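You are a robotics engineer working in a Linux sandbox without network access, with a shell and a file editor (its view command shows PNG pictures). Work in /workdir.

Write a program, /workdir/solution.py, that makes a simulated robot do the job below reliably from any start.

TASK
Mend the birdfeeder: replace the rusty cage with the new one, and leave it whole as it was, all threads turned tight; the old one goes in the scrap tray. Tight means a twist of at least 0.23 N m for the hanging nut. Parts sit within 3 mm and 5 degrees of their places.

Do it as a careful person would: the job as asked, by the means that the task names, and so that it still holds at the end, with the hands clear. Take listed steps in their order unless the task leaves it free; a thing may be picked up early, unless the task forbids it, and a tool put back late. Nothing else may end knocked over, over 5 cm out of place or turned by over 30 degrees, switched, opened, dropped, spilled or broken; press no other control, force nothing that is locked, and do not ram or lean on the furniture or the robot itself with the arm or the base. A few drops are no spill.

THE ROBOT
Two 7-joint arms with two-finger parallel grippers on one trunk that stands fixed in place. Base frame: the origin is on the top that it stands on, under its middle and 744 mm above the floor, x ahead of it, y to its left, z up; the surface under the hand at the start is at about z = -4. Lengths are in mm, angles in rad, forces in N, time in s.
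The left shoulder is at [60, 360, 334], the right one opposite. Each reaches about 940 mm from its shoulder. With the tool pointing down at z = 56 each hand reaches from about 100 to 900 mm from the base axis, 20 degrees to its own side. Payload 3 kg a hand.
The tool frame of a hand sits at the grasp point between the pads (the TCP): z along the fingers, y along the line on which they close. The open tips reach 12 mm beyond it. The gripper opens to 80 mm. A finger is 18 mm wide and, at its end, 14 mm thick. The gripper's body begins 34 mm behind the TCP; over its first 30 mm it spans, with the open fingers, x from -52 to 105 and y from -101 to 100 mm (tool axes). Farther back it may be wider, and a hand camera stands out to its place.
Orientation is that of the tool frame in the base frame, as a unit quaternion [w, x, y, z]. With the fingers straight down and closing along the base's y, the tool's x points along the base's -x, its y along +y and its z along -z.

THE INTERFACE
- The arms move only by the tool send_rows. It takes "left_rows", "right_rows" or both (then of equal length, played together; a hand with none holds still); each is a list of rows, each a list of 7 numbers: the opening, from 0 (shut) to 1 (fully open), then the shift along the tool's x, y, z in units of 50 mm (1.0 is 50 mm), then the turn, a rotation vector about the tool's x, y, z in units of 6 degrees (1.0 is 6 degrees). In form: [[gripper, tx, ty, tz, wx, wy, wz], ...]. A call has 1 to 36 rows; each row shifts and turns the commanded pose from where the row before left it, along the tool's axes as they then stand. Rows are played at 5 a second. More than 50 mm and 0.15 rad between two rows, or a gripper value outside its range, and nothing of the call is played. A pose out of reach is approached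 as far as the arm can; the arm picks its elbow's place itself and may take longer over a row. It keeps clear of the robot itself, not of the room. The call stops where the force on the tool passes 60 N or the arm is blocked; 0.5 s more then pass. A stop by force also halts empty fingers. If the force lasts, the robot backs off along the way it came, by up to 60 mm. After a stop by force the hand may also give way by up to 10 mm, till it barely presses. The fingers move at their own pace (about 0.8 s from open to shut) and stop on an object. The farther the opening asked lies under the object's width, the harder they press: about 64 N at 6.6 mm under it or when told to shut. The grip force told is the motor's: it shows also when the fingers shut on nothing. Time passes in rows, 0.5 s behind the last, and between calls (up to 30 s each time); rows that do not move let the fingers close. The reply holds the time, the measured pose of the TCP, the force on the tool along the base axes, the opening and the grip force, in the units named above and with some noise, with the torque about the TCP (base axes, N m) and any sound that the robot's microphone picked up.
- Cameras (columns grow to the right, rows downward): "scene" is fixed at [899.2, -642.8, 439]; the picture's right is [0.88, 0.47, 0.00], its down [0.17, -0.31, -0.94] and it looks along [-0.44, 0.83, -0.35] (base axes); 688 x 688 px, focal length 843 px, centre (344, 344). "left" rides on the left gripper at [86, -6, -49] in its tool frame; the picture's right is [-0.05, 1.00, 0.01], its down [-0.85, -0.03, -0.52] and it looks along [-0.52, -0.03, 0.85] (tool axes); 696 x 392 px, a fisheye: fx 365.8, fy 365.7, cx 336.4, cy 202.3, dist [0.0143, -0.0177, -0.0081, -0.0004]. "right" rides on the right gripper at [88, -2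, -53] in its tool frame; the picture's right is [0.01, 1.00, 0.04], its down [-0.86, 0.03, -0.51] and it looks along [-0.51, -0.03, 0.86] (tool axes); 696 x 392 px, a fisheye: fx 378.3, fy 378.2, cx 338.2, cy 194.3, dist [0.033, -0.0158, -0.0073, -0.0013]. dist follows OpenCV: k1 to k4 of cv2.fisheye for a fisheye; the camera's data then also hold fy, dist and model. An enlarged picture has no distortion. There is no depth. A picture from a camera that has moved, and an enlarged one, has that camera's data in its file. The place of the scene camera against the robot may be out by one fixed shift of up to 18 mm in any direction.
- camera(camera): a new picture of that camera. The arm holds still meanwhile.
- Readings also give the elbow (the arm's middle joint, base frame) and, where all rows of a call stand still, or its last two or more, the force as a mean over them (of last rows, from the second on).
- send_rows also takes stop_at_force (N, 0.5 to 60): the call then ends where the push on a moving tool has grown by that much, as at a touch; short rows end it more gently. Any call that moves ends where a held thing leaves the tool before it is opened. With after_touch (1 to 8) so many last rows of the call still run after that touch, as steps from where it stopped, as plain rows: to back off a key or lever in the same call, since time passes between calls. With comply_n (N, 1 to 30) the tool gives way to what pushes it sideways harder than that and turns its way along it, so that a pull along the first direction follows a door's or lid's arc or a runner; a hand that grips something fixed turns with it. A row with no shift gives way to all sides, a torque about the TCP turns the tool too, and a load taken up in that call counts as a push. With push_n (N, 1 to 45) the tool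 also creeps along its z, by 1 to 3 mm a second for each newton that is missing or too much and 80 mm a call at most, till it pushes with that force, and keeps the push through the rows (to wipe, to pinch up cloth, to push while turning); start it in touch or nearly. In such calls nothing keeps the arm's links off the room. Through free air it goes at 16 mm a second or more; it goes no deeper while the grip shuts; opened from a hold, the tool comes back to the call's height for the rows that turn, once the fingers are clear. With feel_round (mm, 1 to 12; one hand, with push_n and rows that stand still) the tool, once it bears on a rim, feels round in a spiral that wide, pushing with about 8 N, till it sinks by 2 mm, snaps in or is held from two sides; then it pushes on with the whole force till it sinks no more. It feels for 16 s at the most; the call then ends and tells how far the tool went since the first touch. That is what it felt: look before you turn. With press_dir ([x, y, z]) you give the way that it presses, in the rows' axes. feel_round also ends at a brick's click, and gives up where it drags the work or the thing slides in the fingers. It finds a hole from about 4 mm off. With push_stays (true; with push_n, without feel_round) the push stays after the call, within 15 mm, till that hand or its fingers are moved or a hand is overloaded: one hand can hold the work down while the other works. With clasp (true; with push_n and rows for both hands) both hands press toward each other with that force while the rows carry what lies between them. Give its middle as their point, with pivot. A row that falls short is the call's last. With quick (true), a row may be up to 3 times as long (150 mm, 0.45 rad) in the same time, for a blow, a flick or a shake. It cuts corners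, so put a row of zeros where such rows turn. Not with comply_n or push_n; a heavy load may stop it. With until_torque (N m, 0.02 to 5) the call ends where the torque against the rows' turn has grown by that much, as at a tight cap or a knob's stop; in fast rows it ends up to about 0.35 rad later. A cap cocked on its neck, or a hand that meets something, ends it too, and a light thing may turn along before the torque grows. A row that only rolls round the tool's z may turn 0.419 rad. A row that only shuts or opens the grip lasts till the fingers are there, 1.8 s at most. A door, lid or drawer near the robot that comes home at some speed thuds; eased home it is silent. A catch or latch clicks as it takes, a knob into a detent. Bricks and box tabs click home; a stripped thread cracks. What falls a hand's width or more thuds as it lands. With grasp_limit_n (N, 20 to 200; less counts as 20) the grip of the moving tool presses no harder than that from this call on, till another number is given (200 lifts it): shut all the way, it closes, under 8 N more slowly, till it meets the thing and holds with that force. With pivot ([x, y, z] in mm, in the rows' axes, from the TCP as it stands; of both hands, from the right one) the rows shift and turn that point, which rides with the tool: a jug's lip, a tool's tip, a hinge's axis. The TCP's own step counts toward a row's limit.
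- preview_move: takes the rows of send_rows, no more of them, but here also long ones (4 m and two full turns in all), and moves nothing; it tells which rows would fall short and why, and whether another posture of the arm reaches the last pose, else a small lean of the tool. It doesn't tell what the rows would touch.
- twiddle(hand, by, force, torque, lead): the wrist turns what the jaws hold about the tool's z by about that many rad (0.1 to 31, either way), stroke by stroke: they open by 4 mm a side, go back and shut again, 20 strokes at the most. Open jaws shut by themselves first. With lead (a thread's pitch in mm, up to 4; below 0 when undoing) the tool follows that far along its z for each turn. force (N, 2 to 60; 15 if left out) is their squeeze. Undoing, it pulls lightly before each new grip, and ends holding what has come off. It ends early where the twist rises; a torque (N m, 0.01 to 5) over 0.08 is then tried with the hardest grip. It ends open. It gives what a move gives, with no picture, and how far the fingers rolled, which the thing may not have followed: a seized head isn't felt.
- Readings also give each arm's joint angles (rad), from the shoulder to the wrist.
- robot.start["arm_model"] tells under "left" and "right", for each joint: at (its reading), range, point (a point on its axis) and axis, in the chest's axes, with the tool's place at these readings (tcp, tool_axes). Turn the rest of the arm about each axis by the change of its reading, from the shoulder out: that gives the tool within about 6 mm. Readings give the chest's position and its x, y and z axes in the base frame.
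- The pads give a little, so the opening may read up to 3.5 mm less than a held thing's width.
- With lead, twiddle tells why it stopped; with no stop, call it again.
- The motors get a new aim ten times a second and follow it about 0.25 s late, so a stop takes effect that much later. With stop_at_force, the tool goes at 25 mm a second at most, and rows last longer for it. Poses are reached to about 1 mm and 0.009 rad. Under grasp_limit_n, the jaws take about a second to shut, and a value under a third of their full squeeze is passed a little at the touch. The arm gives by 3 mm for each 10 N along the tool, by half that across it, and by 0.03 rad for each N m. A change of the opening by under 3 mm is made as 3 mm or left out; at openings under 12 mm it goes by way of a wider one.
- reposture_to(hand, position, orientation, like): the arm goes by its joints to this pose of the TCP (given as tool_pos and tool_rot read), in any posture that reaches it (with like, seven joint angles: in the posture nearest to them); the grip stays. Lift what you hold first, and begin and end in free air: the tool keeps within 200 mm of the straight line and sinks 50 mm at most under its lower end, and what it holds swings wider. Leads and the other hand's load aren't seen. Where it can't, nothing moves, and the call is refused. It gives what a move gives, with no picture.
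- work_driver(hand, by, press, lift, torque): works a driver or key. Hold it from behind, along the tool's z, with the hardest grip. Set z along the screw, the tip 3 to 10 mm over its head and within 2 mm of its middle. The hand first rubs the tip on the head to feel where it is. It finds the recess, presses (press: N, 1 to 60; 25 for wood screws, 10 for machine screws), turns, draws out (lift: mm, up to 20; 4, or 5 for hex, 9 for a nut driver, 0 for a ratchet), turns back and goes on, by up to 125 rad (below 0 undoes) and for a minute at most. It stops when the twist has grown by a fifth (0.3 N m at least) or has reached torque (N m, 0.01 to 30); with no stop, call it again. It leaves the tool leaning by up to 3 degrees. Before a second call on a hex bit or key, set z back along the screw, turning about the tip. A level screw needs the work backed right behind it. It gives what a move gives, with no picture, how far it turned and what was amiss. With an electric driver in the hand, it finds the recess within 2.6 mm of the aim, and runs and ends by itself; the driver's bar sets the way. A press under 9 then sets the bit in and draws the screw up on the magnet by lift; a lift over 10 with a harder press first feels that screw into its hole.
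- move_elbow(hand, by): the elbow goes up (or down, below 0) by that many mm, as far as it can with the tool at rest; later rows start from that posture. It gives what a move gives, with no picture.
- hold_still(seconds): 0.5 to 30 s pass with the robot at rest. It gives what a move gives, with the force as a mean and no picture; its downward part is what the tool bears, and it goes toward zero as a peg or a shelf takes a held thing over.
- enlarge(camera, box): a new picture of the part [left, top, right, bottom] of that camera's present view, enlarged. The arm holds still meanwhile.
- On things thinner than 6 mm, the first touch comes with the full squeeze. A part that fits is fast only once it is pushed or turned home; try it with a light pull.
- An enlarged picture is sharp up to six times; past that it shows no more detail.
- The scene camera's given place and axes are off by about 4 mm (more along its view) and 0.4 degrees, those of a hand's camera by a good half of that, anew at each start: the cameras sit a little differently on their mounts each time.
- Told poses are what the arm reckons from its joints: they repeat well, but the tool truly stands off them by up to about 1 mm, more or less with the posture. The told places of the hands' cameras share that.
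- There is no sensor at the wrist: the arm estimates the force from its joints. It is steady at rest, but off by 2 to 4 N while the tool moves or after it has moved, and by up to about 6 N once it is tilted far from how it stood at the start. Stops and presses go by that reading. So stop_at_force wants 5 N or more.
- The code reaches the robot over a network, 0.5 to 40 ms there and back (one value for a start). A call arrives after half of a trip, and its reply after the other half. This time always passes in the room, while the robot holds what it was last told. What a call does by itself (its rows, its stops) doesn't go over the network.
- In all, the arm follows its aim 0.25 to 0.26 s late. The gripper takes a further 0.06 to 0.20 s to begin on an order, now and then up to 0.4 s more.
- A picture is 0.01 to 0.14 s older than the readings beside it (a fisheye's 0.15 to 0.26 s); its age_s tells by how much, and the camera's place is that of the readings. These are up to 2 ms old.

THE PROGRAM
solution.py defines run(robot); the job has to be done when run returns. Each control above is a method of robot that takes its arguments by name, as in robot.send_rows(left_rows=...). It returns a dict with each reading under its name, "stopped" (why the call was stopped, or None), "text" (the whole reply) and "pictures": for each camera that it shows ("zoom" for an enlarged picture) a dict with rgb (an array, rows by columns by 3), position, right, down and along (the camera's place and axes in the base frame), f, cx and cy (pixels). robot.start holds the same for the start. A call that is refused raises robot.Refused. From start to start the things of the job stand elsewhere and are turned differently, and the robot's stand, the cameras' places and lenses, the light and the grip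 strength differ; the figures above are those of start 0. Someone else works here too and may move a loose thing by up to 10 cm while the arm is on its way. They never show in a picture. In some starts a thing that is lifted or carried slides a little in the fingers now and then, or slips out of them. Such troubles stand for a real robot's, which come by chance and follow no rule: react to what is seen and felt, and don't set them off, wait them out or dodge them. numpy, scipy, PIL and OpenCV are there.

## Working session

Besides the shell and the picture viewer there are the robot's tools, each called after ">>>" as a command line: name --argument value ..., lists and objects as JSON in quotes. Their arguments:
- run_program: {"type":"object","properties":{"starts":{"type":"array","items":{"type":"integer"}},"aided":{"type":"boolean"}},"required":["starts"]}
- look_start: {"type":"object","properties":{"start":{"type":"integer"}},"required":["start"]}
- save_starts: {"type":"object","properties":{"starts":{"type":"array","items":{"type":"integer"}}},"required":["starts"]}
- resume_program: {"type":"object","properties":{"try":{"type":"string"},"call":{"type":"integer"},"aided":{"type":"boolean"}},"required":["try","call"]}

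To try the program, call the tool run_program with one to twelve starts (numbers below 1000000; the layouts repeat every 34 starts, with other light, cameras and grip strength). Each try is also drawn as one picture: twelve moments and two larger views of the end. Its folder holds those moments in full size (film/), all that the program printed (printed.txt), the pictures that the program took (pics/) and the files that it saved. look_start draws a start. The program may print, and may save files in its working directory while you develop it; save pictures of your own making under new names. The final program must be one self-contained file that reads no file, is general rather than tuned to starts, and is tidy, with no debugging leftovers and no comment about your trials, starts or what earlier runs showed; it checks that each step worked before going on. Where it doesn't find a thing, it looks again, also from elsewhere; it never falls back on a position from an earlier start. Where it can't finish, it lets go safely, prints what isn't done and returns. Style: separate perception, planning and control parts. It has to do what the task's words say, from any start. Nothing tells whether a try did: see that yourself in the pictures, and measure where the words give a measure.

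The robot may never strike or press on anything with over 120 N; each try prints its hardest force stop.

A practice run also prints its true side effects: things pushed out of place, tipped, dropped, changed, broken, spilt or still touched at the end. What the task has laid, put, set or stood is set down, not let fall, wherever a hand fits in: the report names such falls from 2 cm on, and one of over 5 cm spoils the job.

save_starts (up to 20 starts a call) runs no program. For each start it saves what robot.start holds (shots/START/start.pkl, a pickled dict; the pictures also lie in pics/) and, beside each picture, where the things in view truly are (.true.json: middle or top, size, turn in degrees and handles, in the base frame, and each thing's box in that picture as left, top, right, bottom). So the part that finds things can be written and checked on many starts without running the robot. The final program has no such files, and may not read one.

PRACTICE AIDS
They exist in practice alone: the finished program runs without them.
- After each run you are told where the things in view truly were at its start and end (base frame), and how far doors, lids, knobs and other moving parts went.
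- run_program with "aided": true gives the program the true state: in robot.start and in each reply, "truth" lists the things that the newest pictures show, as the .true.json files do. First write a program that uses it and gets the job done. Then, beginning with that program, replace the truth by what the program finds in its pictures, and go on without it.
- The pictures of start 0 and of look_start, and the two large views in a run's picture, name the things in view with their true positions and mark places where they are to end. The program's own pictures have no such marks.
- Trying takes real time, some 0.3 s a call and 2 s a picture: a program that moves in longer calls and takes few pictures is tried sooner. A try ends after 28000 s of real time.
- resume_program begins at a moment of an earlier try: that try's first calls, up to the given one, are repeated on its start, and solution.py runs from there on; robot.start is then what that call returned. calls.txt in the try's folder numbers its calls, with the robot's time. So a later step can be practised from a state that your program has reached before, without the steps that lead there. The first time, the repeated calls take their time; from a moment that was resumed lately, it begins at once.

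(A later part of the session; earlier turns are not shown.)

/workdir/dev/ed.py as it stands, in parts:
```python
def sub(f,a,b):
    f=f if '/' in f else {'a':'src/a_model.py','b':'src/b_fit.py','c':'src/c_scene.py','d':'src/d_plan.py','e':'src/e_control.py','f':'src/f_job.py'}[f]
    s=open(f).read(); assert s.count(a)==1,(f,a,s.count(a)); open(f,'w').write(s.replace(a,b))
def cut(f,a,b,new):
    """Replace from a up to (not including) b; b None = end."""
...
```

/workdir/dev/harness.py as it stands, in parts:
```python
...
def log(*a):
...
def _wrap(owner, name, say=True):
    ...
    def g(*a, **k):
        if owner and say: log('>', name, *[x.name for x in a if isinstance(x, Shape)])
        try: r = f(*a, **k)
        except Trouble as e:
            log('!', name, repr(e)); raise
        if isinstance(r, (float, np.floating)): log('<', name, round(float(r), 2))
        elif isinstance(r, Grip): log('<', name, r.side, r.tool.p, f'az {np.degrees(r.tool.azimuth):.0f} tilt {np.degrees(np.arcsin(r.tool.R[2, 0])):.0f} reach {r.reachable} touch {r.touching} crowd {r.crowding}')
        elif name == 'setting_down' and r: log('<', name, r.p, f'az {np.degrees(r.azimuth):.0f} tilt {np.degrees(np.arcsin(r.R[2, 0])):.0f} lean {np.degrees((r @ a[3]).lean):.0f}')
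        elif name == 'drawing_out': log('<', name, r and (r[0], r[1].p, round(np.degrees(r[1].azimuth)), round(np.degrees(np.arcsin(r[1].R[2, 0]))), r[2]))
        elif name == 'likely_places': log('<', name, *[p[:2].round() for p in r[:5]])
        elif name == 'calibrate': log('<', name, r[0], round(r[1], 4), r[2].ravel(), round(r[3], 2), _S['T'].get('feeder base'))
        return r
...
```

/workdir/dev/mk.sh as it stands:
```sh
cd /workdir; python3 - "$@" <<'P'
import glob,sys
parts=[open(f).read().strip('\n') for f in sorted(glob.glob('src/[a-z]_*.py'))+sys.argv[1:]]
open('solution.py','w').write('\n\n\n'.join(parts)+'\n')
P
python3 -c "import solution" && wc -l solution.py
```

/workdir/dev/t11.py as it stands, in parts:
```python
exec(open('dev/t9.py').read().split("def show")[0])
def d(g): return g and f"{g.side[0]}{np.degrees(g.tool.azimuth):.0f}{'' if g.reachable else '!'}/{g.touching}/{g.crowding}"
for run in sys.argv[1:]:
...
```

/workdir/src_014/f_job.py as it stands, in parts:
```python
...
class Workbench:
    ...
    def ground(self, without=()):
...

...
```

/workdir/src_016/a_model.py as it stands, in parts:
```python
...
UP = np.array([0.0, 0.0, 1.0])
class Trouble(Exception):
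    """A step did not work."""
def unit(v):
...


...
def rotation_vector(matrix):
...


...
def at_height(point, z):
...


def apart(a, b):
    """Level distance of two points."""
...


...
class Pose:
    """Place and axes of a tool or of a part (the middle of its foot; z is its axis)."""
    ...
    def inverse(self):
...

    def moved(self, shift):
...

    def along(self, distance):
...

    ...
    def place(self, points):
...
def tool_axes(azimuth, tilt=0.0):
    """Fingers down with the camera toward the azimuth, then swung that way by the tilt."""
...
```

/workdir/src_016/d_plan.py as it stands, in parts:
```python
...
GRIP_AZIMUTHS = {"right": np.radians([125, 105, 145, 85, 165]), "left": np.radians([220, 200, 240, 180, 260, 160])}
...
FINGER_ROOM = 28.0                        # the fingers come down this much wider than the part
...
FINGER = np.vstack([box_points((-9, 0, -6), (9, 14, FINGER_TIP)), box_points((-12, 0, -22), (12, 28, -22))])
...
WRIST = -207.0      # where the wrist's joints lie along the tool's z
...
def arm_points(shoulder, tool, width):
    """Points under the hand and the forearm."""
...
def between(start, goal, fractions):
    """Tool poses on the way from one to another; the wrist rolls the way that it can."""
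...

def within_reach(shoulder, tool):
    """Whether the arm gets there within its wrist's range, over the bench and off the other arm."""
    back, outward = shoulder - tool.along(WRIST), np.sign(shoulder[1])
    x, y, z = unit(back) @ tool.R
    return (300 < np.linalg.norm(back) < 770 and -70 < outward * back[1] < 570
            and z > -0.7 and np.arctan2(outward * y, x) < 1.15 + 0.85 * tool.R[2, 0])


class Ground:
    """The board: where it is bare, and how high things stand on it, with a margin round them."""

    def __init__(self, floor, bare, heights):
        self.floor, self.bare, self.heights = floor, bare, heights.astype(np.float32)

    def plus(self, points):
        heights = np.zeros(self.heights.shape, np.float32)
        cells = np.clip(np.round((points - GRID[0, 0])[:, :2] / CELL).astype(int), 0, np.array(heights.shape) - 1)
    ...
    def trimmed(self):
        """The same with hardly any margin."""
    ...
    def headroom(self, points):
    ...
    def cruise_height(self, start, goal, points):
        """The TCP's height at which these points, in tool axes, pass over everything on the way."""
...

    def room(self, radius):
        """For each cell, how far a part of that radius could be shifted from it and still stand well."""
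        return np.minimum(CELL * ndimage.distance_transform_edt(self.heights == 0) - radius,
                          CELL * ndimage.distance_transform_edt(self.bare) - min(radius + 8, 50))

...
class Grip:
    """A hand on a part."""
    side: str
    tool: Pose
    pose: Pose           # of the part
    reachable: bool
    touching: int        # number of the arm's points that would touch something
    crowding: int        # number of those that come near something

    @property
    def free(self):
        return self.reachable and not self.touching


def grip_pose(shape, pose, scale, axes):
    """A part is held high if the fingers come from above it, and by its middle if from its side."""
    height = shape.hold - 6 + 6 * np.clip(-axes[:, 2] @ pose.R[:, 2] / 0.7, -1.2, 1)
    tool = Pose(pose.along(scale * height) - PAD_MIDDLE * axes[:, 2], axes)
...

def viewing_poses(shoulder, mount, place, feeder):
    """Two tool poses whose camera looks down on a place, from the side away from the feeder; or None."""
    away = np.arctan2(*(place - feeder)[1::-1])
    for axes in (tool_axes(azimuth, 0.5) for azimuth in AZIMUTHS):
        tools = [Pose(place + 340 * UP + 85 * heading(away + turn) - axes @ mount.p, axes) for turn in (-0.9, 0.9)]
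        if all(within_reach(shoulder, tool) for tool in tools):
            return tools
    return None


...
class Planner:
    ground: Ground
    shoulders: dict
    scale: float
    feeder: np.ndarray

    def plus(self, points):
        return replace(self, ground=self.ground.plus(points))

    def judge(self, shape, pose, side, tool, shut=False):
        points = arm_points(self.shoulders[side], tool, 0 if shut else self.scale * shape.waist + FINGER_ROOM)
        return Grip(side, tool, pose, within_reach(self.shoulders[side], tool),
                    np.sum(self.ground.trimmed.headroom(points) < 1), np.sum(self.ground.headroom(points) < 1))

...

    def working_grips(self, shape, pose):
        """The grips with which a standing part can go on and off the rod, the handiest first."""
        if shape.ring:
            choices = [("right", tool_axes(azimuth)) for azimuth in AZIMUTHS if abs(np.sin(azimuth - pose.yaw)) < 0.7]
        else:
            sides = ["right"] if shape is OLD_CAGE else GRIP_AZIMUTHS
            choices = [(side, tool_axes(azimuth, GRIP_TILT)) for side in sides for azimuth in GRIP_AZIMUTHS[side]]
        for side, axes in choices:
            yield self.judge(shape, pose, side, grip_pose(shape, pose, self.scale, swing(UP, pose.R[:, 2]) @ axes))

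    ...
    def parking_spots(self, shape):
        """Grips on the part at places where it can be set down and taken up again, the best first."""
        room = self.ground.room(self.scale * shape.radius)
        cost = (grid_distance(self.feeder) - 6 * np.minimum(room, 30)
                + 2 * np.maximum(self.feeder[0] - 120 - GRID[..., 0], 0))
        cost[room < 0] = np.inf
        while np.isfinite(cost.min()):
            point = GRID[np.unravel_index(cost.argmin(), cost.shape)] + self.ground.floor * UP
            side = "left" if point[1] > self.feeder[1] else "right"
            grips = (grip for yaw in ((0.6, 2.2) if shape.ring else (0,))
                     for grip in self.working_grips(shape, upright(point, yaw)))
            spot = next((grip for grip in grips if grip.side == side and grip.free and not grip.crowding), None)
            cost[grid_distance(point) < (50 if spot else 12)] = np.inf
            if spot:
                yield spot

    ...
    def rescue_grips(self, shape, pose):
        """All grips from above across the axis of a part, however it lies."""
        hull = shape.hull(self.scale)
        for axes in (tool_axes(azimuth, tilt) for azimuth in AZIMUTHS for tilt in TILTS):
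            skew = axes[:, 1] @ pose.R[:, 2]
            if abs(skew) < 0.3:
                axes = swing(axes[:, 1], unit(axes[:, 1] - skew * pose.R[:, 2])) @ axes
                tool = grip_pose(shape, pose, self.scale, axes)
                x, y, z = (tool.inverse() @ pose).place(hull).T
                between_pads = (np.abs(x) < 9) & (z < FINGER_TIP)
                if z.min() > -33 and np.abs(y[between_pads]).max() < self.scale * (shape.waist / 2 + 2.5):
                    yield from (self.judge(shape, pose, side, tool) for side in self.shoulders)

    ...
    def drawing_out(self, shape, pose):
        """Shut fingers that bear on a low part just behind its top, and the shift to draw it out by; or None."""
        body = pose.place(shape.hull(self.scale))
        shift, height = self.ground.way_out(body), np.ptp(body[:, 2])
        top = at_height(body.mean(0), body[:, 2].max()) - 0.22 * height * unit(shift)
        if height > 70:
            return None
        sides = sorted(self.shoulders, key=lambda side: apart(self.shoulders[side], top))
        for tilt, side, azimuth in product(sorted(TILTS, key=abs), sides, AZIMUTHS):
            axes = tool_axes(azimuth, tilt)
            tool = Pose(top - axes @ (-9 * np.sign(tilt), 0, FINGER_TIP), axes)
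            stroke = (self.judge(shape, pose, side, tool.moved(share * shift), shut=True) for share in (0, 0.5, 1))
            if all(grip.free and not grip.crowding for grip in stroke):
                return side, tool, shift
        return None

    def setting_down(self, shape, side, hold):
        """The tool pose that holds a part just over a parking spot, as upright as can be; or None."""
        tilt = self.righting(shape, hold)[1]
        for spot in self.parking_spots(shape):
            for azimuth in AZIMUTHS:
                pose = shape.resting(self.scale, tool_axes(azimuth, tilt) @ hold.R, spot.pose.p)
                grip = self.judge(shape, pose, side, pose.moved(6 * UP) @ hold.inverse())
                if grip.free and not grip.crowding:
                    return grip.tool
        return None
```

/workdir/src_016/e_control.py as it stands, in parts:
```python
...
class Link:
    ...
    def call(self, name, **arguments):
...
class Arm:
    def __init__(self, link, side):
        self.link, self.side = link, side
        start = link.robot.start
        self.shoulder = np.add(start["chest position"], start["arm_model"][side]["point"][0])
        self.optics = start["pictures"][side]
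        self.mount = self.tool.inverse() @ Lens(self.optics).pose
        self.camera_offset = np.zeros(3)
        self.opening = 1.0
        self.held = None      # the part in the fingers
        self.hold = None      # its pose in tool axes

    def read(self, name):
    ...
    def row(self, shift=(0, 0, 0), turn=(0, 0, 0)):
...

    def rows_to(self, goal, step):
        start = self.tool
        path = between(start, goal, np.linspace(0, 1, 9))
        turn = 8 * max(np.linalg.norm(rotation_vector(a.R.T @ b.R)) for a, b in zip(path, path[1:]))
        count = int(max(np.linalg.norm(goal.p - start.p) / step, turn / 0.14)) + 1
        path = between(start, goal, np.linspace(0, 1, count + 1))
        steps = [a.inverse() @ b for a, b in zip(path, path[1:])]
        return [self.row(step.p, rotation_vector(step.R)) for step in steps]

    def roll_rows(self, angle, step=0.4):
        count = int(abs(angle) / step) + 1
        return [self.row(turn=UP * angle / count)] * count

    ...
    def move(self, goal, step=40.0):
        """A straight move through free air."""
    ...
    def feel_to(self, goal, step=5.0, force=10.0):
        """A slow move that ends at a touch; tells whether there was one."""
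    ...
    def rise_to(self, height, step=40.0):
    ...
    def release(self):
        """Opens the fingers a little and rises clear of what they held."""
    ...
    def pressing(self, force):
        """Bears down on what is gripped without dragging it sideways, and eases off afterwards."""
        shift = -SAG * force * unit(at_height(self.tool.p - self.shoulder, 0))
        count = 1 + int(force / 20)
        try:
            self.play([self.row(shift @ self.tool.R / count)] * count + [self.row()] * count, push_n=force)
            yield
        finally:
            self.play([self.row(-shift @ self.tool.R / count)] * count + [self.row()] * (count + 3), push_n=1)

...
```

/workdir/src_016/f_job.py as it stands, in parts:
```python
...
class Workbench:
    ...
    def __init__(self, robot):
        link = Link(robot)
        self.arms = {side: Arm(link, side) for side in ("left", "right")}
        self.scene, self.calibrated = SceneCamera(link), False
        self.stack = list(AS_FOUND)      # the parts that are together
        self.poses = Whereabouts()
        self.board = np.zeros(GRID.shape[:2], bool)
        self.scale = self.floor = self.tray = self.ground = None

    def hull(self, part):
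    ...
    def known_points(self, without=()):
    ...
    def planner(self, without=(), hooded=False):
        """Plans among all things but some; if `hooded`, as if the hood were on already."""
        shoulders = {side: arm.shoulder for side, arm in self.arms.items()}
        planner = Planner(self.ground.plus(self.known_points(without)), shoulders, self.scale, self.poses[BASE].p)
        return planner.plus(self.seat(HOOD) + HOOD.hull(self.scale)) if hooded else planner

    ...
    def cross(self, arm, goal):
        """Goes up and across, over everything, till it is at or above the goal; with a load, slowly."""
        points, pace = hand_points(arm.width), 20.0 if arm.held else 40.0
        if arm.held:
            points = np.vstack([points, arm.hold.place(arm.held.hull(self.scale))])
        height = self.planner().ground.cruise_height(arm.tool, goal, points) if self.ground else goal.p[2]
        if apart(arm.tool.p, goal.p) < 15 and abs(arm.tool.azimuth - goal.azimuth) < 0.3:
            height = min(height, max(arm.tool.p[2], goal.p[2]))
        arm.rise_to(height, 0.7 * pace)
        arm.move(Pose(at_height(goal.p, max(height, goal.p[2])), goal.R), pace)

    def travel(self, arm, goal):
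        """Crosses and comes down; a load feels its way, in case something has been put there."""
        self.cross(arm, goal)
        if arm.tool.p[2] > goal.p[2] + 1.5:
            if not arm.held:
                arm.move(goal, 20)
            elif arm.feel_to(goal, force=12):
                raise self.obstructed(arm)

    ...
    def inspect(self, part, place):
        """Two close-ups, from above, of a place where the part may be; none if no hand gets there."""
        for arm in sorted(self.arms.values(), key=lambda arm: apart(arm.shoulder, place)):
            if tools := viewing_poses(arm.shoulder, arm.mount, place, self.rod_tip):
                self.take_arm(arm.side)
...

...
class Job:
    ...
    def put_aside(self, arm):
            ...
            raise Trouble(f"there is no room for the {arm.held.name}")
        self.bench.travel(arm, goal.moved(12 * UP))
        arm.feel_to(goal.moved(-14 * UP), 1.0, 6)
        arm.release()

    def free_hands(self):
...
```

```bash
cd /workdir && python3 - <<'P'
exec(open('dev/ed.py').read())
cut('d','def within_reach(shoulder, tool):','class Ground:','''def straightened(tool):
    return Pose(tool.p, tool_axes(tool.azimuth))


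class Reach:
    """Where an arm can take its tool: within its range, over the bench and off the other arm."""

    def __init__(self, shoulder):
        self.shoulder, self.outward = shoulder, np.sign(shoulder[1])
        self.misses = []      # poses that have proved to be out of reach all the same

    def strain(self, tool):
        """How far the wrist rolls past the point where the elbow begins to swing aside for it."""
        back = self.shoulder - tool.along(WRIST)
        if self.outward * (tool.azimuth - np.arctan2(back[1], back[0]) % (2 * np.pi)) > 2.5:
            return np.inf
        x, y, _ = back @ tool.R
        return np.arctan2(self.outward * y, x) - 1.15 - 0.85 * tool.R[2, 0]

    def __contains__(self, tool):
        back = self.shoulder - tool.along(WRIST)
        missed = any(apart(tool.p, miss.p) < 40 and np.abs(tool.R - miss.R).max() < 0.25 for miss in self.misses)
        return (320 < np.linalg.norm(back) < 770 and -70 < self.outward * back[1] < 590
                and unit(back) @ tool.R[:, 2] > -0.7 and self.strain(tool) < 0.45 and not missed)


''')
sub('d','def viewing_poses(shoulder, mount, place, feeder):','def viewing_poses(reach, mount, place, feeder):')
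sub('d','if all(within_reach(shoulder, tool) for tool in tools):','if all(tool in reach and reach.strain(tool) < 0 for tool in tools):')
sub('d','    shoulders: dict\n','    reaches: dict\n')
cut('d','        points = arm_points(self.shoulders[side], tool, 0 if shut','    def working_grips','''        reach = self.reaches[side]
        points = arm_points(reach.shoulder, tool, 0 if shut else self.scale * shape.waist + FINGER_ROOM)
        return Grip(side, tool, pose, tool in reach, np.sum(self.ground.trimmed.headroom(points) < 1),
                    np.sum(self.ground.headroom(points) < 1) + 20 * (reach.strain(tool) > 0))

    def effort(self, grip):
        return (30 * grip.cramp + apart(self.reaches[grip.side].shoulder, grip.pose.p)
                + 60 * abs(grip.tool.azimuth - GRIP_AZIMUTHS[grip.side][0]))

''')
sub('d','''    crowding: int        # number of those that come near something
''','''    cramp: int           # number of those that come near something, and more for a strained wrist
''')
sub('d','''        return self.reachable and not self.touching
''','''        return self.reachable and not self.touching

    @property
    def easy(self):
        return self.free and not self.cramp
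''')
s=open('src/d_plan.py').read().replace('grip.free and not grip.crowding','grip.easy').replace('for side in self.shoulders)','for side in self.reaches)').replace('sorted(self.shoulders, key=lambda side: apart(self.shoulders[side], top))','sorted(self.reaches, key=lambda side: apart(self.reaches[side].shoulder, top))').replace('if height > 70:','if height > 90:')
open('src/d_plan.py','w').write(s)
sub('d','''                grip = self.judge(shape, pose, side, pose.moved(6 * UP) @ hold.inverse())
                if grip.easy:
                    return grip.tool
''','''                tool = pose.moved(6 * UP) @ hold.inverse()
                tool = tool.moved(UP * max(self.ground.floor + 4 - tool.place(FINGER)[:, 2].min(), 0))
                if self.judge(shape, pose, side, tool).easy:
                    return tool
''')
sub('e','''        self.shoulder = np.add(start["chest position"], start["arm_model"][side]["point"][0])
''','''        self.reach = Reach(np.add(start["chest position"], start["arm_model"][side]["point"][0]))
''')
sub('e','self.tool.p - self.shoulder','self.tool.p - self.reach.shoulder')
cut('e','    def rows_to(self, goal, step):','    def roll_rows','''    def rows_along(self, path):
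        steps = [a.inverse() @ b for a, b in zip(path, path[1:])]
        return [self.row(step.p, rotation_vector(step.R)) for step in steps]

    def rows_to(self, goal, step):
        start = self.tool
        path = between(start, goal, np.linspace(0, 1, 9))
        turn = 8 * max(np.linalg.norm(rotation_vector(a.R.T @ b.R)) for a, b in zip(path, path[1:]))
        count = int(max(np.linalg.norm(goal.p - start.p) / step, turn / 0.14)) + 1
        return self.rows_along(between(start, goal, np.linspace(0, 1, count + 1)))

    def can_follow(self, stops):
        """Whether the robot says that the tool gets through these poses."""
        path = [self.tool]
        for stop in stops:
            path += between(path[-1], stop, np.linspace(0, 1, 8)[1:])
        reply = self.link.call("preview_move", **{f"{self.side}_rows": self.rows_along(path)})
        return "fall short" not in reply["text"]

''')
sub('f','''        shoulders = {side: arm.shoulder for side, arm in self.arms.items()}
        planner = Planner(self.ground.plus(self.known_points(without)), shoulders,''','''        reaches = {side: arm.reach for side, arm in self.arms.items()}
        planner = Planner(self.ground.plus(self.known_points(without)), reaches,''')
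sub('f','apart(arm.shoulder, place)','apart(arm.reach.shoulder, place)')
sub('f','viewing_poses(arm.shoulder,','viewing_poses(arm.reach,')
sub('d','''    def room(self, radius):''','''    def routes(self, start, goal, points):
        """Ways up and across to above the goal: the direct one, and one with the fingers straight down."""
        near = apart(start.p, goal.p) < 15 and abs(start.azimuth - goal.azimuth) < 0.3
        for stops in ([start, goal], [start, straightened(start), straightened(goal), goal]):
            heights = [] if near else [self.cruise_height(a, b, points) for a, b in zip(stops, stops[1:])]
            yield [Pose(at_height(stop.p, max(start.p[2], goal.p[2], *heights)), stop.R) for stop in stops]

    def room(self, radius):''')
cut('f','        height = self.planner().ground.cruise_height','    def travel','''        ground = self.planner().ground if self.board.any() else self.ground
        for stops in ground.routes(arm.tool, goal, points):
            if arm.can_follow([*stops, goal]):
                arm.rise_to(stops[0].p[2], 0.7 * pace)
                for stop in stops[1:]:
                    arm.move(stop, pace)
                return
        arm.reach.misses.append(goal)
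        raise Trouble(f"the {arm.side} hand does not reach {goal.p.round()}")

''')
sub('f','''        self.scale = self.floor = self.tray = self.ground = None
''','''        self.ground = Ground(0.0, self.board, 0 * self.board)
        self.scale = self.floor = self.tray = None
''')
sub('dev/harness.py','r.crowding','r.cramp')
sub('dev/harness.py','''    else:
        side =''','''    elif name == 'preview_move':
        if 'short' in r['text']: log('   preview', r['text'][:220])
    else:
        side =''')
sub('dev/t11.py','g.crowding','g.cramp')
P
grep -n "shoulders\|crowding\|within_reach" src/*.py; sh dev/mk.sh
```

```text
1754 solution.py
```

```bash
cd /workdir && python3 - <<'P'
exec(open('dev/ed.py').read())
cut('d','''        near = apart(start.p, goal.p) < 15''','    def room(self','''        for stops in ([start, goal], [start, straightened(start), straightened(goal), goal]):
            height = max(self.cruise_height(a, b, points) for a, b in zip(stops, stops[1:]))
            if apart(start.p, goal.p) < 15 and abs(start.azimuth - goal.azimuth) < 0.3:
                height = min(height, max(start.p[2], goal.p[2]))
            yield [stop.moved(UP * max(height - stop.p[2], 0)) for stop in stops]

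''')
sub('f','''        self.bench.travel(arm, goal.moved(12 * UP))
        arm.feel_to(goal.moved(-14 * UP), 1.0, 6)
        arm.release()
''','''        self.bench.travel(arm, goal.moved(30 * UP))
        arm.feel_to(goal.moved(-14 * UP), 1.5, 6)
        arm.release()
''')
P
sh dev/mk.sh; timeout 550 python3 dev/t11.py 013_start{0,3,4,5,6,8} 014_start{1,2,9,10,11,12,13,14,15,16,17} | sed 's#/0/0##g' | grep -cE '/|STRAY|!'; cat dev/t14.py
```

```text
1755 solution.py
0
exec(open('dev/t9.py').read().split("def show")[0])
rng=np.random.default_rng(1)
for run in sys.argv[1:]:
    W,V=bench_at(run,first_park(run))
    for part,leans in ((NUT,(0,38,110)),(HOOD,(15,)),(COLLAR,(90,180)),(OLD_CAGE,(90,))):
        W.stack.remove(part)
        for lean in leans:
            out=[];t=time.time()
            for k in range(7):
                del W.poses[part]; P=W.planner(); room=P.ground.room(part.radius)
                cells=GRID[(room>0)&(grid_distance(W.rod_tip)<230)]; p=cells[rng.integers(len(cells))]+W.floor*UP
                W.poses[part]=pose=part.resting(W.scale,tipped(np.radians(lean),rng.uniform(0,7)),p)
                g=P.rescue_grip(part,pose)
                if g:
                    hold=g.tool.inverse()@g.pose; s=P.setting_down(part,g.side,hold)
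                    out.append(f"{g.side[0]}{np.degrees(np.arcsin(g.tool.R[2,0])):.0f}>"+(f"{np.degrees(np.arcsin(s.R[2,0])):.0f}:{np.degrees((s@hold).lean):.0f}" if s else 'NOSPOT'))
                else: out.append(f'NONE@{apart(p,W.rod_tip):.0f}')
            print(part.name,lean,*out,f'{(time.time()-t)/7:.1f}s')
        del W.poses[part]
```

```bash
cd /workdir && sh dev/mk.sh dev/harness.py dev/inject.py
```

```text
1871 solution.py
```

>>> run_program --starts '[0,1,3,4,9,10,34,35,36,37,38,39]' --aided true

```text
start 0: the program ran to its end; ended at 3551 s after 2543 calls; force stops 0; side effects: feeder nut on the floor; picture: runs/018_start0/film.png
truly, at the start (base frame, mm): feeder base middle [483.0, 41.0, 95.0], turned 104.0 degrees; new cage middle [463.0, 349.0, 64.0], turned -165.0 degrees; green hood middle [483.0, 41.0, 153.0], turned 104.0 degrees; hanging nut middle [483.0, 41.0, 201.0], turned -143.0 degrees; rusty cage middle [483.0, 41.0, 69.0], turned 104.0 degrees; feeder scrap top [411.0, -158.0, 8.0], turned -120.0 degrees; bird feeder leaflet middle [294.0, 213.0, 128.0], turned 85.0 degrees; scrap tray middle [411.0, -158.0, 19.0], turned -120.0 degrees; cork project board middle [428.0, 85.0, 0.0], turned 85.0 degrees
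truly, at the end (base frame, mm): feeder base middle [473.0, 47.0, 95.0], turned 106.0 degrees; new cage middle [463.0, 349.0, 64.0], turned -165.0 degrees; green collar middle [585.0, -120.0, 16.0], turned -158.0 degrees; green hood middle [545.0, 220.0, 28.0], turned 103.0 degrees; rusty cage middle [473.0, 48.0, 69.0], turned 101.0 degrees; feeder scrap top [406.0, -180.0, 8.0], turned -117.0 degrees; bird feeder leaflet middle [294.0, 213.0, 128.0], turned 85.0 degrees; scrap tray middle [406.0, -180.0, 19.0], turned -117.0 degrees
Trouble: the hanging nut has left the fingers.
Trouble: the collar has left the fingers.
Trouble: the rusty cage has left the fingers.
Trouble: the rusty cage is not where it should be.
Trouble: no hand gets at the rusty cage.
Not done: put the rusty cage in the scrap tray; put the new cage on; put the collar on; put the hood on; put the hanging nut on; tighten the hanging nut

start 1: the program ran to its end; ended at 2702 s after 2030 calls; force stops 0; side effects: feeder rusty was dropped, not set down; picture: runs/018_start1/film.png
truly, at the start (base frame, mm): feeder base middle [540.0, 56.0, 95.0], turned 136.0 degrees; new cage middle [531.0, 272.0, 65.0], turned -44.0 degrees; green hood middle [540.0, 56.0, 150.0], turned 136.0 degrees; hanging nut middle [540.0, 56.0, 196.0], turned 136.0 degrees; rusty cage middle [540.0, 56.0, 70.0], turned 136.0 degrees; feeder scrap top [418.0, -176.0, 12.0], turned 6.0 degrees; bird feeder leaflet middle [263.0, 176.0, 135.0], turned 93.0 degrees; scrap tray middle [418.0, -176.0, 22.0], turned 6.0 degrees; cork project board middle [414.0, 69.0, 3.0], turned 93.0 degrees
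truly, at the end (base frame, mm): feeder base middle [533.0, 57.0, 95.0], turned 140.0 degrees; new cage middle [531.0, 272.0, 65.0], turned -44.0 degrees; green collar middle [593.0, -79.0, 19.0], turned -179.0 degrees; green hood middle [557.0, 407.0, 31.0], turned 101.0 degrees; hanging nut middle [576.0, -165.0, 30.0], turned -174.0 degrees; rusty cage middle [122.0, 36.0, 28.0], turned -24.0 degrees; feeder scrap top [394.0, -237.0, 12.0], turned 21.0 degrees; bird feeder leaflet middle [263.0, 176.0, 135.0], turned 93.0 degrees; scrap tray middle [394.0, -237.0, 22.0], turned 21.0 degrees
Trouble: the hanging nut has left the fingers.
Trouble: the rusty cage has left the fingers.
Trouble: the rusty cage is not to be seen.
Trouble: the rusty cage is not to be seen.
Trouble: the rusty cage is not to be seen.
Trouble: the rusty cage is not to be seen.
Trouble: the rusty cage is not to be seen.
Trouble: the rusty cage is not to be seen.
Trouble: the rusty cage is not to be seen.
Trouble: the rusty cage is not to be seen.
Trouble: the rusty cage is not to be seen.
Trouble: the rusty cage is not to be seen.
Trouble: the right hand does not reach [450. -20. 400.].
Not done: put the rusty cage in the scrap tray; put the new cage on; put the collar on; put the hood on; put the hanging nut on; tighten the hanging nut

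start 3: the program ran to its end; ended at 592 s after 483 calls; force stops 0; side effects: feeder nut is still touched; picture: runs/018_start3/film.png
truly, at the start (base frame, mm): feeder base middle [532.0, 112.0, 86.0], turned 42.0 degrees; new cage middle [501.0, 266.0, 56.0], turned 165.0 degrees; green hood middle [532.0, 112.0, 141.0], turned 42.0 degrees; hanging nut middle [532.0, 112.0, 189.0], turned -128.0 degrees; rusty cage middle [532.0, 112.0, 61.0], turned 42.0 degrees; feeder scrap top [343.0, -182.0, 3.0], turned 157.0 degrees; bird feeder leaflet middle [323.0, 221.0, 122.0], turned 73.0 degrees
truly, at the end (base frame, mm): feeder base middle [524.0, 119.0, 86.0], turned 44.0 degrees; new cage middle [501.0, 266.0, 56.0], turned 165.0 degrees; green collar middle [454.0, 7.0, 10.0], turned 52.0 degrees; green hood middle [644.0, 275.0, 22.0], turned 44.0 degrees; hanging nut middle [533.0, -20.0, 34.0], turned -95.0 degrees; rusty cage middle [513.0, -110.0, 56.0], turned 36.0 degrees; feeder scrap top [343.0, -182.0, 3.0], turned 157.0 degrees; cork project board middle [431.0, 70.0, -6.0], turned 74.0 degrees; scrap tray middle [343.0, -182.0, 14.0], turned 157.0 degrees; bird feeder leaflet middle [322.0, 221.0, 122.0], turned 74.0 degrees
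Trouble: the collar has left the fingers.
Trouble: the rusty cage has left the fingers.
Trouble: there is no room for the hanging nut.
Trouble: there is no room for the hanging nut.
Trouble: there is no room for the hanging nut.
Trouble: there is no room for the hanging nut.
Trouble: there is no room for the hanging nut.
Trouble: there is no room for the hanging nut.
Trouble: there is no room for the hanging nut.
Trouble: there is no room for the hanging nut.
Trouble: there is no room for the hanging nut.
Trouble: there is no room for the hanging nut.
Trouble: there is no room for the hanging nut.
Not done: put the rusty cage in the scrap tray; put the new cage on; put the collar on; put the hood on; put the hanging nut on; tighten the hanging nut

start 4: the program ran to its end; ended at 967 s after 742 calls; force stops 0; side effects: none; picture: runs/018_start4/film.png
truly, at the start (base frame, mm): feeder base middle [572.0, 47.0, 89.0], turned 62.0 degrees; new cage middle [519.0, 251.0, 59.0], turned 67.0 degrees; green hood middle [572.0, 47.0, 143.0], turned 62.0 degrees; hanging nut middle [572.0, 47.0, 189.0], turned 128.0 degrees; rusty cage middle [572.0, 47.0, 64.0], turned 62.0 degrees; feeder scrap top [417.0, -217.0, 6.0], turned 173.0 degrees; bird feeder leaflet middle [358.0, 175.0, 130.0], turned 76.0 degrees; scrap tray middle [417.0, -217.0, 17.0], turned 173.0 degrees; cork project board middle [469.0, 29.0, -2.0], turned 76.0 degrees
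truly, at the end (base frame, mm): feeder base middle [565.0, 50.0, 89.0], turned 63.0 degrees; new cage middle [518.0, 252.0, 59.0], turned 67.0 degrees; green hood middle [566.0, 50.0, 143.0], turned 63.0 degrees; hanging nut middle [633.0, -77.0, 15.0], turned -66.0 degrees; rusty cage middle [565.0, 50.0, 64.0], turned 63.0 degrees; feeder scrap top [417.0, -217.0, 6.0], turned 173.0 degrees; bird feeder leaflet middle [358.0, 176.0, 130.0], turned 76.0 degrees; scrap tray middle [417.0, -217.0, 17.0], turned 173.0 degrees
Trouble: the hanging nut has left the fingers.
Not done: take the hood off; take the collar off; put the rusty cage in the scrap tray; put the new cage on; put the collar on; put the hood on; put the hanging nut on; tighten the hanging nut

start 9: the program ran to its end; ended at 422 s after 325 calls; force stops 0; side effects: feeder nut is still touched; picture: runs/018_start9/film.png
truly, at the start (base frame, mm): feeder base middle [496.0, 66.0, 83.0], turned 58.0 degrees; new cage middle [465.0, 195.0, 56.0], turned 108.0 degrees; green hood middle [496.0, 66.0, 132.0], turned 58.0 degrees; hanging nut middle [496.0, 66.0, 173.0], turned 4.0 degrees; rusty cage middle [496.0, 66.0, 60.0], turned 58.0 degrees; feeder scrap top [434.0, -211.0, 9.0], turned -101.0 degrees; scrap tray middle [434.0, -211.0, 20.0], turned -101.0 degrees; bird feeder leaflet middle [316.0, 181.0, 136.0], turned 82.0 degrees; cork project board middle [443.0, 45.0, 0.0], turned 82.0 degrees
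truly, at the end (base frame, mm): feeder base middle [486.0, -347.0, 112.0], turned 144.0 degrees; new cage middle [465.0, 195.0, 56.0], turned 108.0 degrees; green hood middle [485.0, -348.0, 161.0], turned 131.0 degrees; hanging nut middle [486.0, -348.0, 208.0], turned 45.0 degrees; rusty cage middle [486.0, -347.0, 90.0], turned 134.0 degrees; feeder scrap top [434.0, -211.0, 9.0], turned -101.0 degrees; scrap tray middle [434.0, -211.0, 20.0], turned -101.0 degrees; bird feeder leaflet middle [316.0, 181.0, 136.0], turned 82.0 degrees
Trouble: the right hand did not get to [503.   5. 194.]: stopped in row 1 (right hand): the held thing left the tool; the commanded pose is now the measured one.
Trouble: the hanging nut met something above its place.
Trouble: the hanging nut met something above its place.
Trouble: the hanging nut met something above its place.
Trouble: the hanging nut met something above its place.
Trouble: the hanging nut met something above its place.
Trouble: the hanging nut met something above its place.
Trouble: there is no room for the hanging nut.
Trouble: there is no room for the hanging nut.
Trouble: there is no room for the hanging nut.
Trouble: there is no room for the hanging nut.
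Trouble: there is no room for the hanging nut.
Trouble: there is no room for the hanging nut.
Trouble: there is no room for the hanging nut.
Not done: take the hood off; take the collar off; put the rusty cage in the scrap tray; put the new cage on; put the collar on; put the hood on; put the hanging nut on; tighten the hanging nut

start 10: the program ran to its end; ended at 928 s after 818 calls; force stops 0; side effects: none; picture: runs/018_start10/film.png
truly, at the start (base frame, mm): feeder base middle [555.0, 18.0, 88.0], turned 30.0 degrees; new cage middle [559.0, 243.0, 58.0], turned 15.0 degrees; green hood middle [555.0, 18.0, 141.0], turned 30.0 degrees; hanging nut middle [555.0, 18.0, 186.0], turned 30.0 degrees; rusty cage middle [555.0, 18.0, 63.0], turned 30.0 degrees; feeder scrap top [382.0, -187.0, 6.0], turned -95.0 degrees; bird feeder leaflet middle [321.0, 217.0, 130.0], turned 78.0 degrees; cork project board middle [439.0, 74.0, -2.0], turned 78.0 degrees; scrap tray middle [382.0, -187.0, 16.0], turned -95.0 degrees
truly, at the end (base frame, mm): feeder base middle [561.0, 18.0, 88.0], turned 27.0 degrees; new cage middle [562.0, 18.0, 63.0], turned 10.0 degrees; green hood middle [561.0, 19.0, 141.0], turned 23.0 degrees; hanging nut middle [561.0, 18.0, 186.0], turned -45.0 degrees; rusty cage middle [382.0, -186.0, 62.0], turned 27.0 degrees; feeder scrap top [383.0, -187.0, 6.0], turned -95.0 degrees; bird feeder leaflet middle [321.0, 217.0, 130.0], turned 78.0 degrees; scrap tray middle [383.0, -187.0, 16.0], turned -95.0 degrees
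Trouble: the collar has left the fingers.
The feeder is mended.

start 34: the program ran to its end; ended at 924 s after 797 calls; force stops 0; side effects: none; picture: runs/018_start34/film.png
truly, at the start (base frame, mm): feeder base middle [483.0, 42.0, 95.0], turned 104.0 degrees; new cage middle [463.0, 349.0, 64.0], turned -165.0 degrees; green hood middle [483.0, 42.0, 153.0], turned 104.0 degrees; hanging nut middle [483.0, 42.0, 201.0], turned -143.0 degrees; rusty cage middle [483.0, 42.0, 69.0], turned 104.0 degrees; feeder scrap top [411.0, -158.0, 8.0], turned -120.0 degrees; scrap tray middle [411.0, -158.0, 19.0], turned -120.0 degrees; bird feeder leaflet middle [294.0, 213.0, 128.0], turned 85.0 degrees
truly, at the end (base frame, mm): feeder base middle [491.0, 35.0, 95.0], turned 99.0 degrees; new cage middle [491.0, 35.0, 69.0], turned -153.0 degrees; green hood middle [491.0, 35.0, 152.0], turned 99.0 degrees; hanging nut middle [491.0, 35.0, 200.0], turned 120.0 degrees; rusty cage middle [412.0, -156.0, 68.0], turned 108.0 degrees; feeder scrap top [411.0, -158.0, 8.0], turned -120.0 degrees; bird feeder leaflet middle [294.0, 213.0, 128.0], turned 85.0 degrees; scrap tray middle [411.0, -158.0, 19.0], turned -120.0 degrees
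Trouble: the collar has left the fingers.
The feeder is mended.

start 35: the program ran to its end; ended at 1002 s after 837 calls; force stops 0; side effects: none; picture: runs/018_start35/film.png
truly, at the start (base frame, mm): feeder base middle [540.0, 56.0, 95.0], turned 136.0 degrees; new cage middle [531.0, 272.0, 65.0], turned -44.0 degrees; green hood middle [540.0, 56.0, 150.0], turned 136.0 degrees; hanging nut middle [540.0, 56.0, 196.0], turned 136.0 degrees; rusty cage middle [540.0, 56.0, 70.0], turned 136.0 degrees; feeder scrap top [418.0, -176.0, 12.0], turned 6.0 degrees; bird feeder leaflet middle [263.0, 176.0, 135.0], turned 93.0 degrees; scrap tray middle [418.0, -176.0, 22.0], turned 6.0 degrees
truly, at the end (base frame, mm): feeder base middle [546.0, 59.0, 95.0], turned 128.0 degrees; new cage middle [546.0, 59.0, 70.0], turned -52.0 degrees; green hood middle [545.0, 60.0, 150.0], turned 128.0 degrees; hanging nut middle [546.0, 59.0, 196.0], turned 9.0 degrees; rusty cage middle [420.0, -175.0, 69.0], turned 125.0 degrees; feeder scrap top [418.0, -176.0, 12.0], turned 6.0 degrees; scrap tray middle [418.0, -176.0, 22.0], turned 6.0 degrees; bird feeder leaflet middle [263.0, 177.0, 135.0], turned 93.0 degrees
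The feeder is mended.

start 36: the program ran to its end; ended at 885 s after 776 calls; force stops 0; side effects: none; picture: runs/018_start36/film.png
truly, at the start (base frame, mm): feeder base middle [492.0, 91.0, 81.0], turned 81.0 degrees; new cage middle [534.0, 319.0, 53.0], turned 136.0 degrees; green hood middle [492.0, 91.0, 132.0], turned 81.0 degrees; hanging nut middle [492.0, 91.0, 174.0], turned 81.0 degrees; rusty cage middle [492.0, 91.0, 58.0], turned 81.0 degrees; feeder scrap top [327.0, -153.0, 4.0], turned -113.0 degrees; bird feeder leaflet middle [247.0, 248.0, 123.0], turned 75.0 degrees
truly, at the end (base frame, mm): feeder base middle [495.0, 95.0, 81.0], turned 21.0 degrees; new cage middle [494.0, 96.0, 58.0], turned 62.0 degrees; green hood middle [495.0, 96.0, 132.0], turned 21.0 degrees; hanging nut middle [495.0, 95.0, 174.0], turned 46.0 degrees; rusty cage middle [329.0, -153.0, 57.0], turned 94.0 degrees; feeder scrap top [328.0, -153.0, 4.0], turned -113.0 degrees; bird feeder leaflet middle [247.0, 248.0, 123.0], turned 75.0 degrees
The feeder is mended.

start 37: the program ran to its end; ended at 954 s after 824 calls; force stops 0; side effects: none; picture: runs/018_start37/film.png
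truly, at the start (base frame, mm): feeder base middle [532.0, 112.0, 86.0], turned 42.0 degrees; new cage middle [501.0, 266.0, 56.0], turned 165.0 degrees; green hood middle [532.0, 112.0, 142.0], turned 42.0 degrees; hanging nut middle [532.0, 112.0, 189.0], turned -128.0 degrees; rusty cage middle [532.0, 112.0, 61.0], turned 42.0 degrees; feeder scrap top [343.0, -182.0, 3.0], turned 157.0 degrees; bird feeder leaflet middle [323.0, 221.0, 122.0], turned 73.0 degrees; scrap tray middle [343.0, -182.0, 14.0], turned 157.0 degrees
truly, at the end (base frame, mm): feeder base middle [534.0, 116.0, 86.0], turned 42.0 degrees; new cage middle [535.0, 116.0, 61.0], turned 161.0 degrees; green hood middle [534.0, 115.0, 141.0], turned 44.0 degrees; hanging nut middle [534.0, 116.0, 187.0], turned -101.0 degrees; rusty cage middle [344.0, -182.0, 60.0], turned 49.0 degrees; feeder scrap top [343.0, -182.0, 3.0], turned 157.0 degrees; bird feeder leaflet middle [323.0, 221.0, 122.0], turned 73.0 degrees
Trouble: the rusty cage has left the fingers.
Trouble: the hood has left the fingers.
The feeder is mended.

start 38: the program ran to its end; ended at 1089 s after 862 calls; force stops 0; side effects: feeder nut is still touched; picture: runs/018_start38/film.png
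truly, at the start (base frame, mm): feeder base middle [572.0, 48.0, 89.0], turned 62.0 degrees; new cage middle [519.0, 252.0, 59.0], turned 67.0 degrees; green hood middle [572.0, 48.0, 143.0], turned 62.0 degrees; hanging nut middle [572.0, 48.0, 189.0], turned 128.0 degrees; rusty cage middle [572.0, 48.0, 64.0], turned 62.0 degrees; feeder scrap top [417.0, -217.0, 6.0], turned 173.0 degrees; bird feeder leaflet middle [358.0, 175.0, 130.0], turned 76.0 degrees; scrap tray middle [417.0, -217.0, 17.0], turned 173.0 degrees
truly, at the end (base frame, mm): feeder base middle [566.0, 61.0, 89.0], turned 57.0 degrees; new cage middle [566.0, 62.0, 64.0], turned 56.0 degrees; green collar middle [565.0, 62.0, 123.0], turned 60.0 degrees; green hood middle [589.0, -121.0, 25.0], turned 57.0 degrees; hanging nut middle [671.0, 7.0, 25.0], turned 12.0 degrees; rusty cage middle [418.0, -231.0, 63.0], turned 66.0 degrees; feeder scrap top [410.0, -239.0, 6.0], turned 165.0 degrees; cork project board middle [469.0, 29.0, -2.0], turned 76.0 degrees; scrap tray middle [410.0, -239.0, 17.0], turned 165.0 degrees; bird feeder leaflet middle [358.0, 176.0, 130.0], turned 76.0 degrees
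Trouble: the hand met something on its way to the collar.
Trouble: the hanging nut is not where it should be.
Trouble: there is no room for the hanging nut.
Trouble: there is no room for the hanging nut.
Trouble: there is no room for the hanging nut.
Trouble: there is no room for the hanging nut.
Trouble: there is no room for the hanging nut.
Trouble: there is no room for the hanging nut.
Trouble: there is no room for the hanging nut.
Trouble: there is no room for the hanging nut.
Trouble: there is no room for the hanging nut.
Trouble: there is no room for the hanging nut.
Not done: put the hood on; put the hanging nut on; tighten the hanging nut

start 39: the program ran to its end; ended at 842 s after 737 calls; force stops 0; side effects: none; picture: runs/018_start39/film.png
truly, at the start (base frame, mm): feeder base middle [542.0, -40.0, 85.0], turned 104.0 degrees; new cage middle [544.0, 270.0, 57.0], turned -6.0 degrees; green hood middle [542.0, -40.0, 135.0], turned 104.0 degrees; hanging nut middle [542.0, -40.0, 178.0], turned -78.0 degrees; rusty cage middle [542.0, -40.0, 62.0], turned 104.0 degrees; feeder scrap top [488.0, -239.0, 9.0], turned -99.0 degrees; bird feeder leaflet middle [322.0, 139.0, 130.0], turned 90.0 degrees; cork project board middle [466.0, 27.0, 0.0], turned 90.0 degrees
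truly, at the end (base frame, mm): feeder base middle [551.0, -37.0, 85.0], turned 104.0 degrees; new cage middle [551.0, -36.0, 62.0], turned -7.0 degrees; green hood middle [550.0, -37.0, 135.0], turned 65.0 degrees; hanging nut middle [551.0, -37.0, 177.0], turned -156.0 degrees; rusty cage middle [489.0, -239.0, 61.0], turned 106.0 degrees; feeder scrap top [488.0, -238.0, 9.0], turned -99.0 degrees; scrap tray middle [488.0, -238.0, 19.0], turned -99.0 degrees; bird feeder leaflet middle [322.0, 140.0, 130.0], turned 90.0 degrees; cork project board middle [466.0, 28.0, 0.0], turned 90.0 degrees
The feeder is mended.
```

```bash
cd /workdir && cat > dev/lg.sh <<'P'
# usage: lg.sh run from to  (call numbers) ; condensed log
awk -v a=$2 -v b=$3 '{n=substr($1,2)+0} n>=a && n<=b' runs/$1/log.txt | grep -vE "v2 \[.*lean 0.0 q 0.[5-9]|v[46] \[|> (survey|lower|check_hold|let_go|set_down|put_over|leave_on|grip_eye)|< (lower|grip_eye)|touch 0 crowd 0$|! (set_down|park|scrap|fit_on|put_over_rod|recover|survey)|v1 .* q (0.[789]|1.)" | sed -E 's/\[([0-9]+) [0-9]+\] +/\1 /; s/\.0([],])/\1/g; s/ +/ /g; s/Trouble//' | cut -c1-${4:-150}
P
sh dev/lg.sh 018_start38 250 830
```

```text
273 > park hanging nut
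273 > pick hanging nut
287 > check_nut_free
295 truth hanging nut [564, 48, 206] -> [532, -83, 40] tilt 0
312 > park hood
312 > pick hood
331 truth green hood [563, 47, 143] -> [653, 215, 39] tilt 1
352 fit54 feeder v2 [565. 51.4 0.4] lean 0.0 q 0.44 err [ 2. 3.4 -2.2] tilt 0
352 > park collar
352 > pick collar
371 truth green collar [563, 47, 123] -> [625, -85, 27] tilt 0
386 fit65 feeder v2 [563.2 51.6 0.1] lean 0.0 q 0.33 err [ 0.2 3.6 -2.5] tilt 0
386 > scrap rusty cage
386 > pick rusty cage
405 truth rusty cage [563, 47, 64] -> [418, -216, 76] tilt 0
424 fit77 feeder v2 [563.9 52. -0.9] lean 0.0 q 0.49 err [ 0.9 4. -3.5] tilt 0
424 > fit_on new cage
430 > pick new cage
447 truth new cage [519, 252, 59] -> [563, 49, 246] tilt 0
466 fit90 feeder v2 [566. 50.4 -3.4] lean 0.0 q 0.36 err [ 3. 2.4 -6. ] tilt 0
466 > fit_on collar
472 > pick collar
479 ! pick ('the hand met something on its way to the collar')
486 truth green collar [625, -86, 14] -> [655, -49, 14] tilt 0
488 fit98 feeder v2 [565. 51.2 -3.4] lean 0.0 q 0.37 err [ 2. 3.2 -6. ] tilt 0
488 < likely_places [656. -48.] [510. 48.] [458. 296.]
488 > find collar
498 fit103 collar v2 [561.4 49.1 108.3] lean 6.6 q 0.56 err [-93.1 96.9 105.5] tilt 0
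508 tumbled at [656. -48. 1.8]
508 fit104 collar v2 [654.9 -48.4 1. ] lean 0.0 q 1.00 err [-0.1 0.6 -1.7] tilt 0
508 > fit_on collar
509 preview right hand would fall short: row 9, 10, 11, 12, 13, 14, 15, 16, 17, 18, 19, 20, 21 (row 9: the arm is stretched; short by 14.0 mm and 0.27
515 > pick collar
532 truth green collar [655, -49, 14] -> [563, 49, 201] tilt 0
550 fit112 feeder v2 [565. 53.8 -3.4] lean 0.0 q 0.48 err [ 3. 4.8 -6. ] tilt 0
550 > fit_on hood
556 > pick hood
574 truth green hood [653, 214, 25] -> [562, 50, 198] tilt 0
592 > start_nut hanging nut
592 > pick hanging nut
611 truth hanging nut [532, -84, 25] -> [562, 49, 222] tilt 1
613 fit129 rod v1 [562.3 50.5 1.8] lean 0.0 q 0.63 err [ 0.3 1.5 -0.8] tilt 0
620 fit131 hanging nut v2 [563.6 50.7 190.1] lean 2.7 q 0.82 err [0.6 1.9 0.1] tilt 0 yaw -0 by 66.0
620 fit132 hanging nut v2 [563.6 50.7 190.1] lean 2.8 q 0.82 err [0.6 1.8 0. ] tilt 0 yaw -0 by 66.0
620 fit133 hanging nut v2 [563.6 50.7 190.1] lean 2.8 q 0.82 err [0.6 1.8 0. ] tilt 0 yaw -0 by 66.0
632 truth feeder base [562, 49, 89] -> [554, 51, 89] tilt 0
632 truth new cage [562, 49, 64] -> [554, 51, 64] tilt 0
632 truth green hood [563, 49, 143] -> [554, 50, 143] tilt 0
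634 fit135 hanging nut v2 [563.4 49.7 188.8] lean 0.9 q 0.58 err [-0.4 1. -1.2] tilt 0 yaw -1 by 66.0
634 fit136 hanging nut v2 [563.6 49.8 188.9] lean 0.8 q 0.58 err [-0.3 1. -1.2] tilt 0 yaw -1 by 66.0
634 fit137 hanging nut v2 [563.6 49.8 188.9] lean 0.7 q 0.58 err [-0.2 1. -1.1] tilt 0 yaw -1 by 66.0
640 text ['heard: thud']
643 truth feeder base [554, 51, 89] -> [565, 59, 89] tilt 0
643 truth new cage [554, 51, 64] -> [565, 60, 64] tilt 0
643 truth green hood [554, 50, 143] -> [565, 60, 143] tilt 0
643 truth hanging nut [564, 49, 212] -> [441, -138, 16] tilt 90
643 truth rusty cage [419, -217, 63] -> [418, -231, 63] tilt 0
643 truth scrap tray [417, -217, 17] -> [410, -239, 17] tilt 0
643 fit138 hanging nut v1 [556.8 47.1 167.5] lean 0.9 q 0.05 err [116.2 185. 173.5] tilt 90 yaw -74 by 57.0
643 ! let_go ('the hanging nut is not where it should be')
643 ! leave_on_rod ('the hanging nut is not where it should be')
643 ! start_nut ('the hanging nut is not where it should be')
652 < likely_places [ 420. -260.] [ 380. -240.] [ 460. -244.] [ 392. -180.] [ 456. -200.]
652 > find rusty cage
662 tumbled at [ 420. -259.5 1.8]
662 < likely_places [ 456. -140.]
662 > find hanging nut
672 fit145 hanging nut v2 [568.6 55.4 162.5] lean 9.6 q 0.23 err [125.3 196.2 168.2] tilt 90 yaw -72 by 57.0
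682 tumbled at [ 456. -140. 1.8]
682 fit146 hanging nut v2 [ 462.2 -144.3 14.4] lean 90.4 q 0.94 err [ 0.3 0.5 -1.7] tilt 90 yaw 0 by 57.0
682 > recover hanging nut
682 < drawing_out ('right', array([ 445.5, -145.1, 42.5]), 375, -30, array([46. , 38.6, 0. ]))
682 > draw_out hanging nut
698 truth hanging nut [441, -138, 16] -> [439, -121, 12] tilt 112
700 < likely_places [ 448. -128.]
700 > find hanging nut
710 fit149 hanging nut v2 [569.1 58.6 160. ] lean 7.3 q 0.21 err [128.1 181.6 169.8] tilt 112 yaw -32 by 57.0
720 tumbled at [ 448. -128. 1.8]
720 fit150 hanging nut v2 [ 455.5 -133.3 20.3] lean 112.3 q 0.99 err [ 0.4 0.1 -0. ] tilt 112 yaw 0 by 57.0
720 > recover hanging nut
720 < drawing_out None
720 > park hood
720 > pick hood
737 truth green hood [566, 62, 143] -> [589, -121, 39] tilt 0
755 truth green collar [562, 49, 123] -> [565, 62, 123] tilt 0
757 fit157 feeder v2 [567. 63.6 3.2] lean 0.0 q 0.47 err [1. 2.6 0.6] tilt 0
757 fit160 hanging nut v2 [ 456.2 -133.1 21.7] lean 112.3 q 0.50 err [ 0.7 -0.3 1.4] tilt 112 yaw 2 by 57.0
757 > recover hanging nut
757 < drawing_out ('right', array([ 443.9, -132.8, 45.9]), 210, 35, array([30., 52., 0.]))
757 > draw_out hanging nut
774 truth hanging nut [439, -121, 12] -> [450, -87, 12] tilt 112
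776 fit161 feeder v2 [564.7 62.5 1.3] lean 0.0 q 0.46 err [-1.3 1.5 -1.3] tilt 0
776 < likely_places [460. -88.]
776 > find hanging nut
786 tumbled at [460. -88. 1.8]
786 fit164 hanging nut v2 [469.3 -91.6 19.9] lean 112.6 q 1.01 err [-0.2 0.7 -0.5] tilt 112 yaw -0 by 57.0
786 > recover hanging nut
786 < rescue_grip right [462.5 -90.1 22.5] az 347 tilt 24 reach True touch 0 crowd 1
786 > pick hanging nut
798 > put_aside
800 < setting_down [677.9 -23.3 24.5] az 285 tilt -20 lean 68
816 truth hanging nut [450, -86, 25] -> [671, 7, 12] tilt 112
818 fit170 feeder v2 [566.1 64.1 2.8] lean 0.0 q 0.46 err [0.1 3.1 0.2] tilt 0
818 < likely_places [687. -0.]
818 > find hanging nut
828 tumbled at [687. -0. 1.8]
828 fit173 hanging nut v2 [675.3 -11.7 18.9] lean 112.3 q 1.09 err [-0.7 1. -1.4] tilt 112 yaw -1 by 57.0
828 > recover hanging nut
828 < rescue_grip left [674.3 -6.6 20.6] az 102 tilt -14 reach True touch 0 crowd 2
828 > pick hanging nut
```

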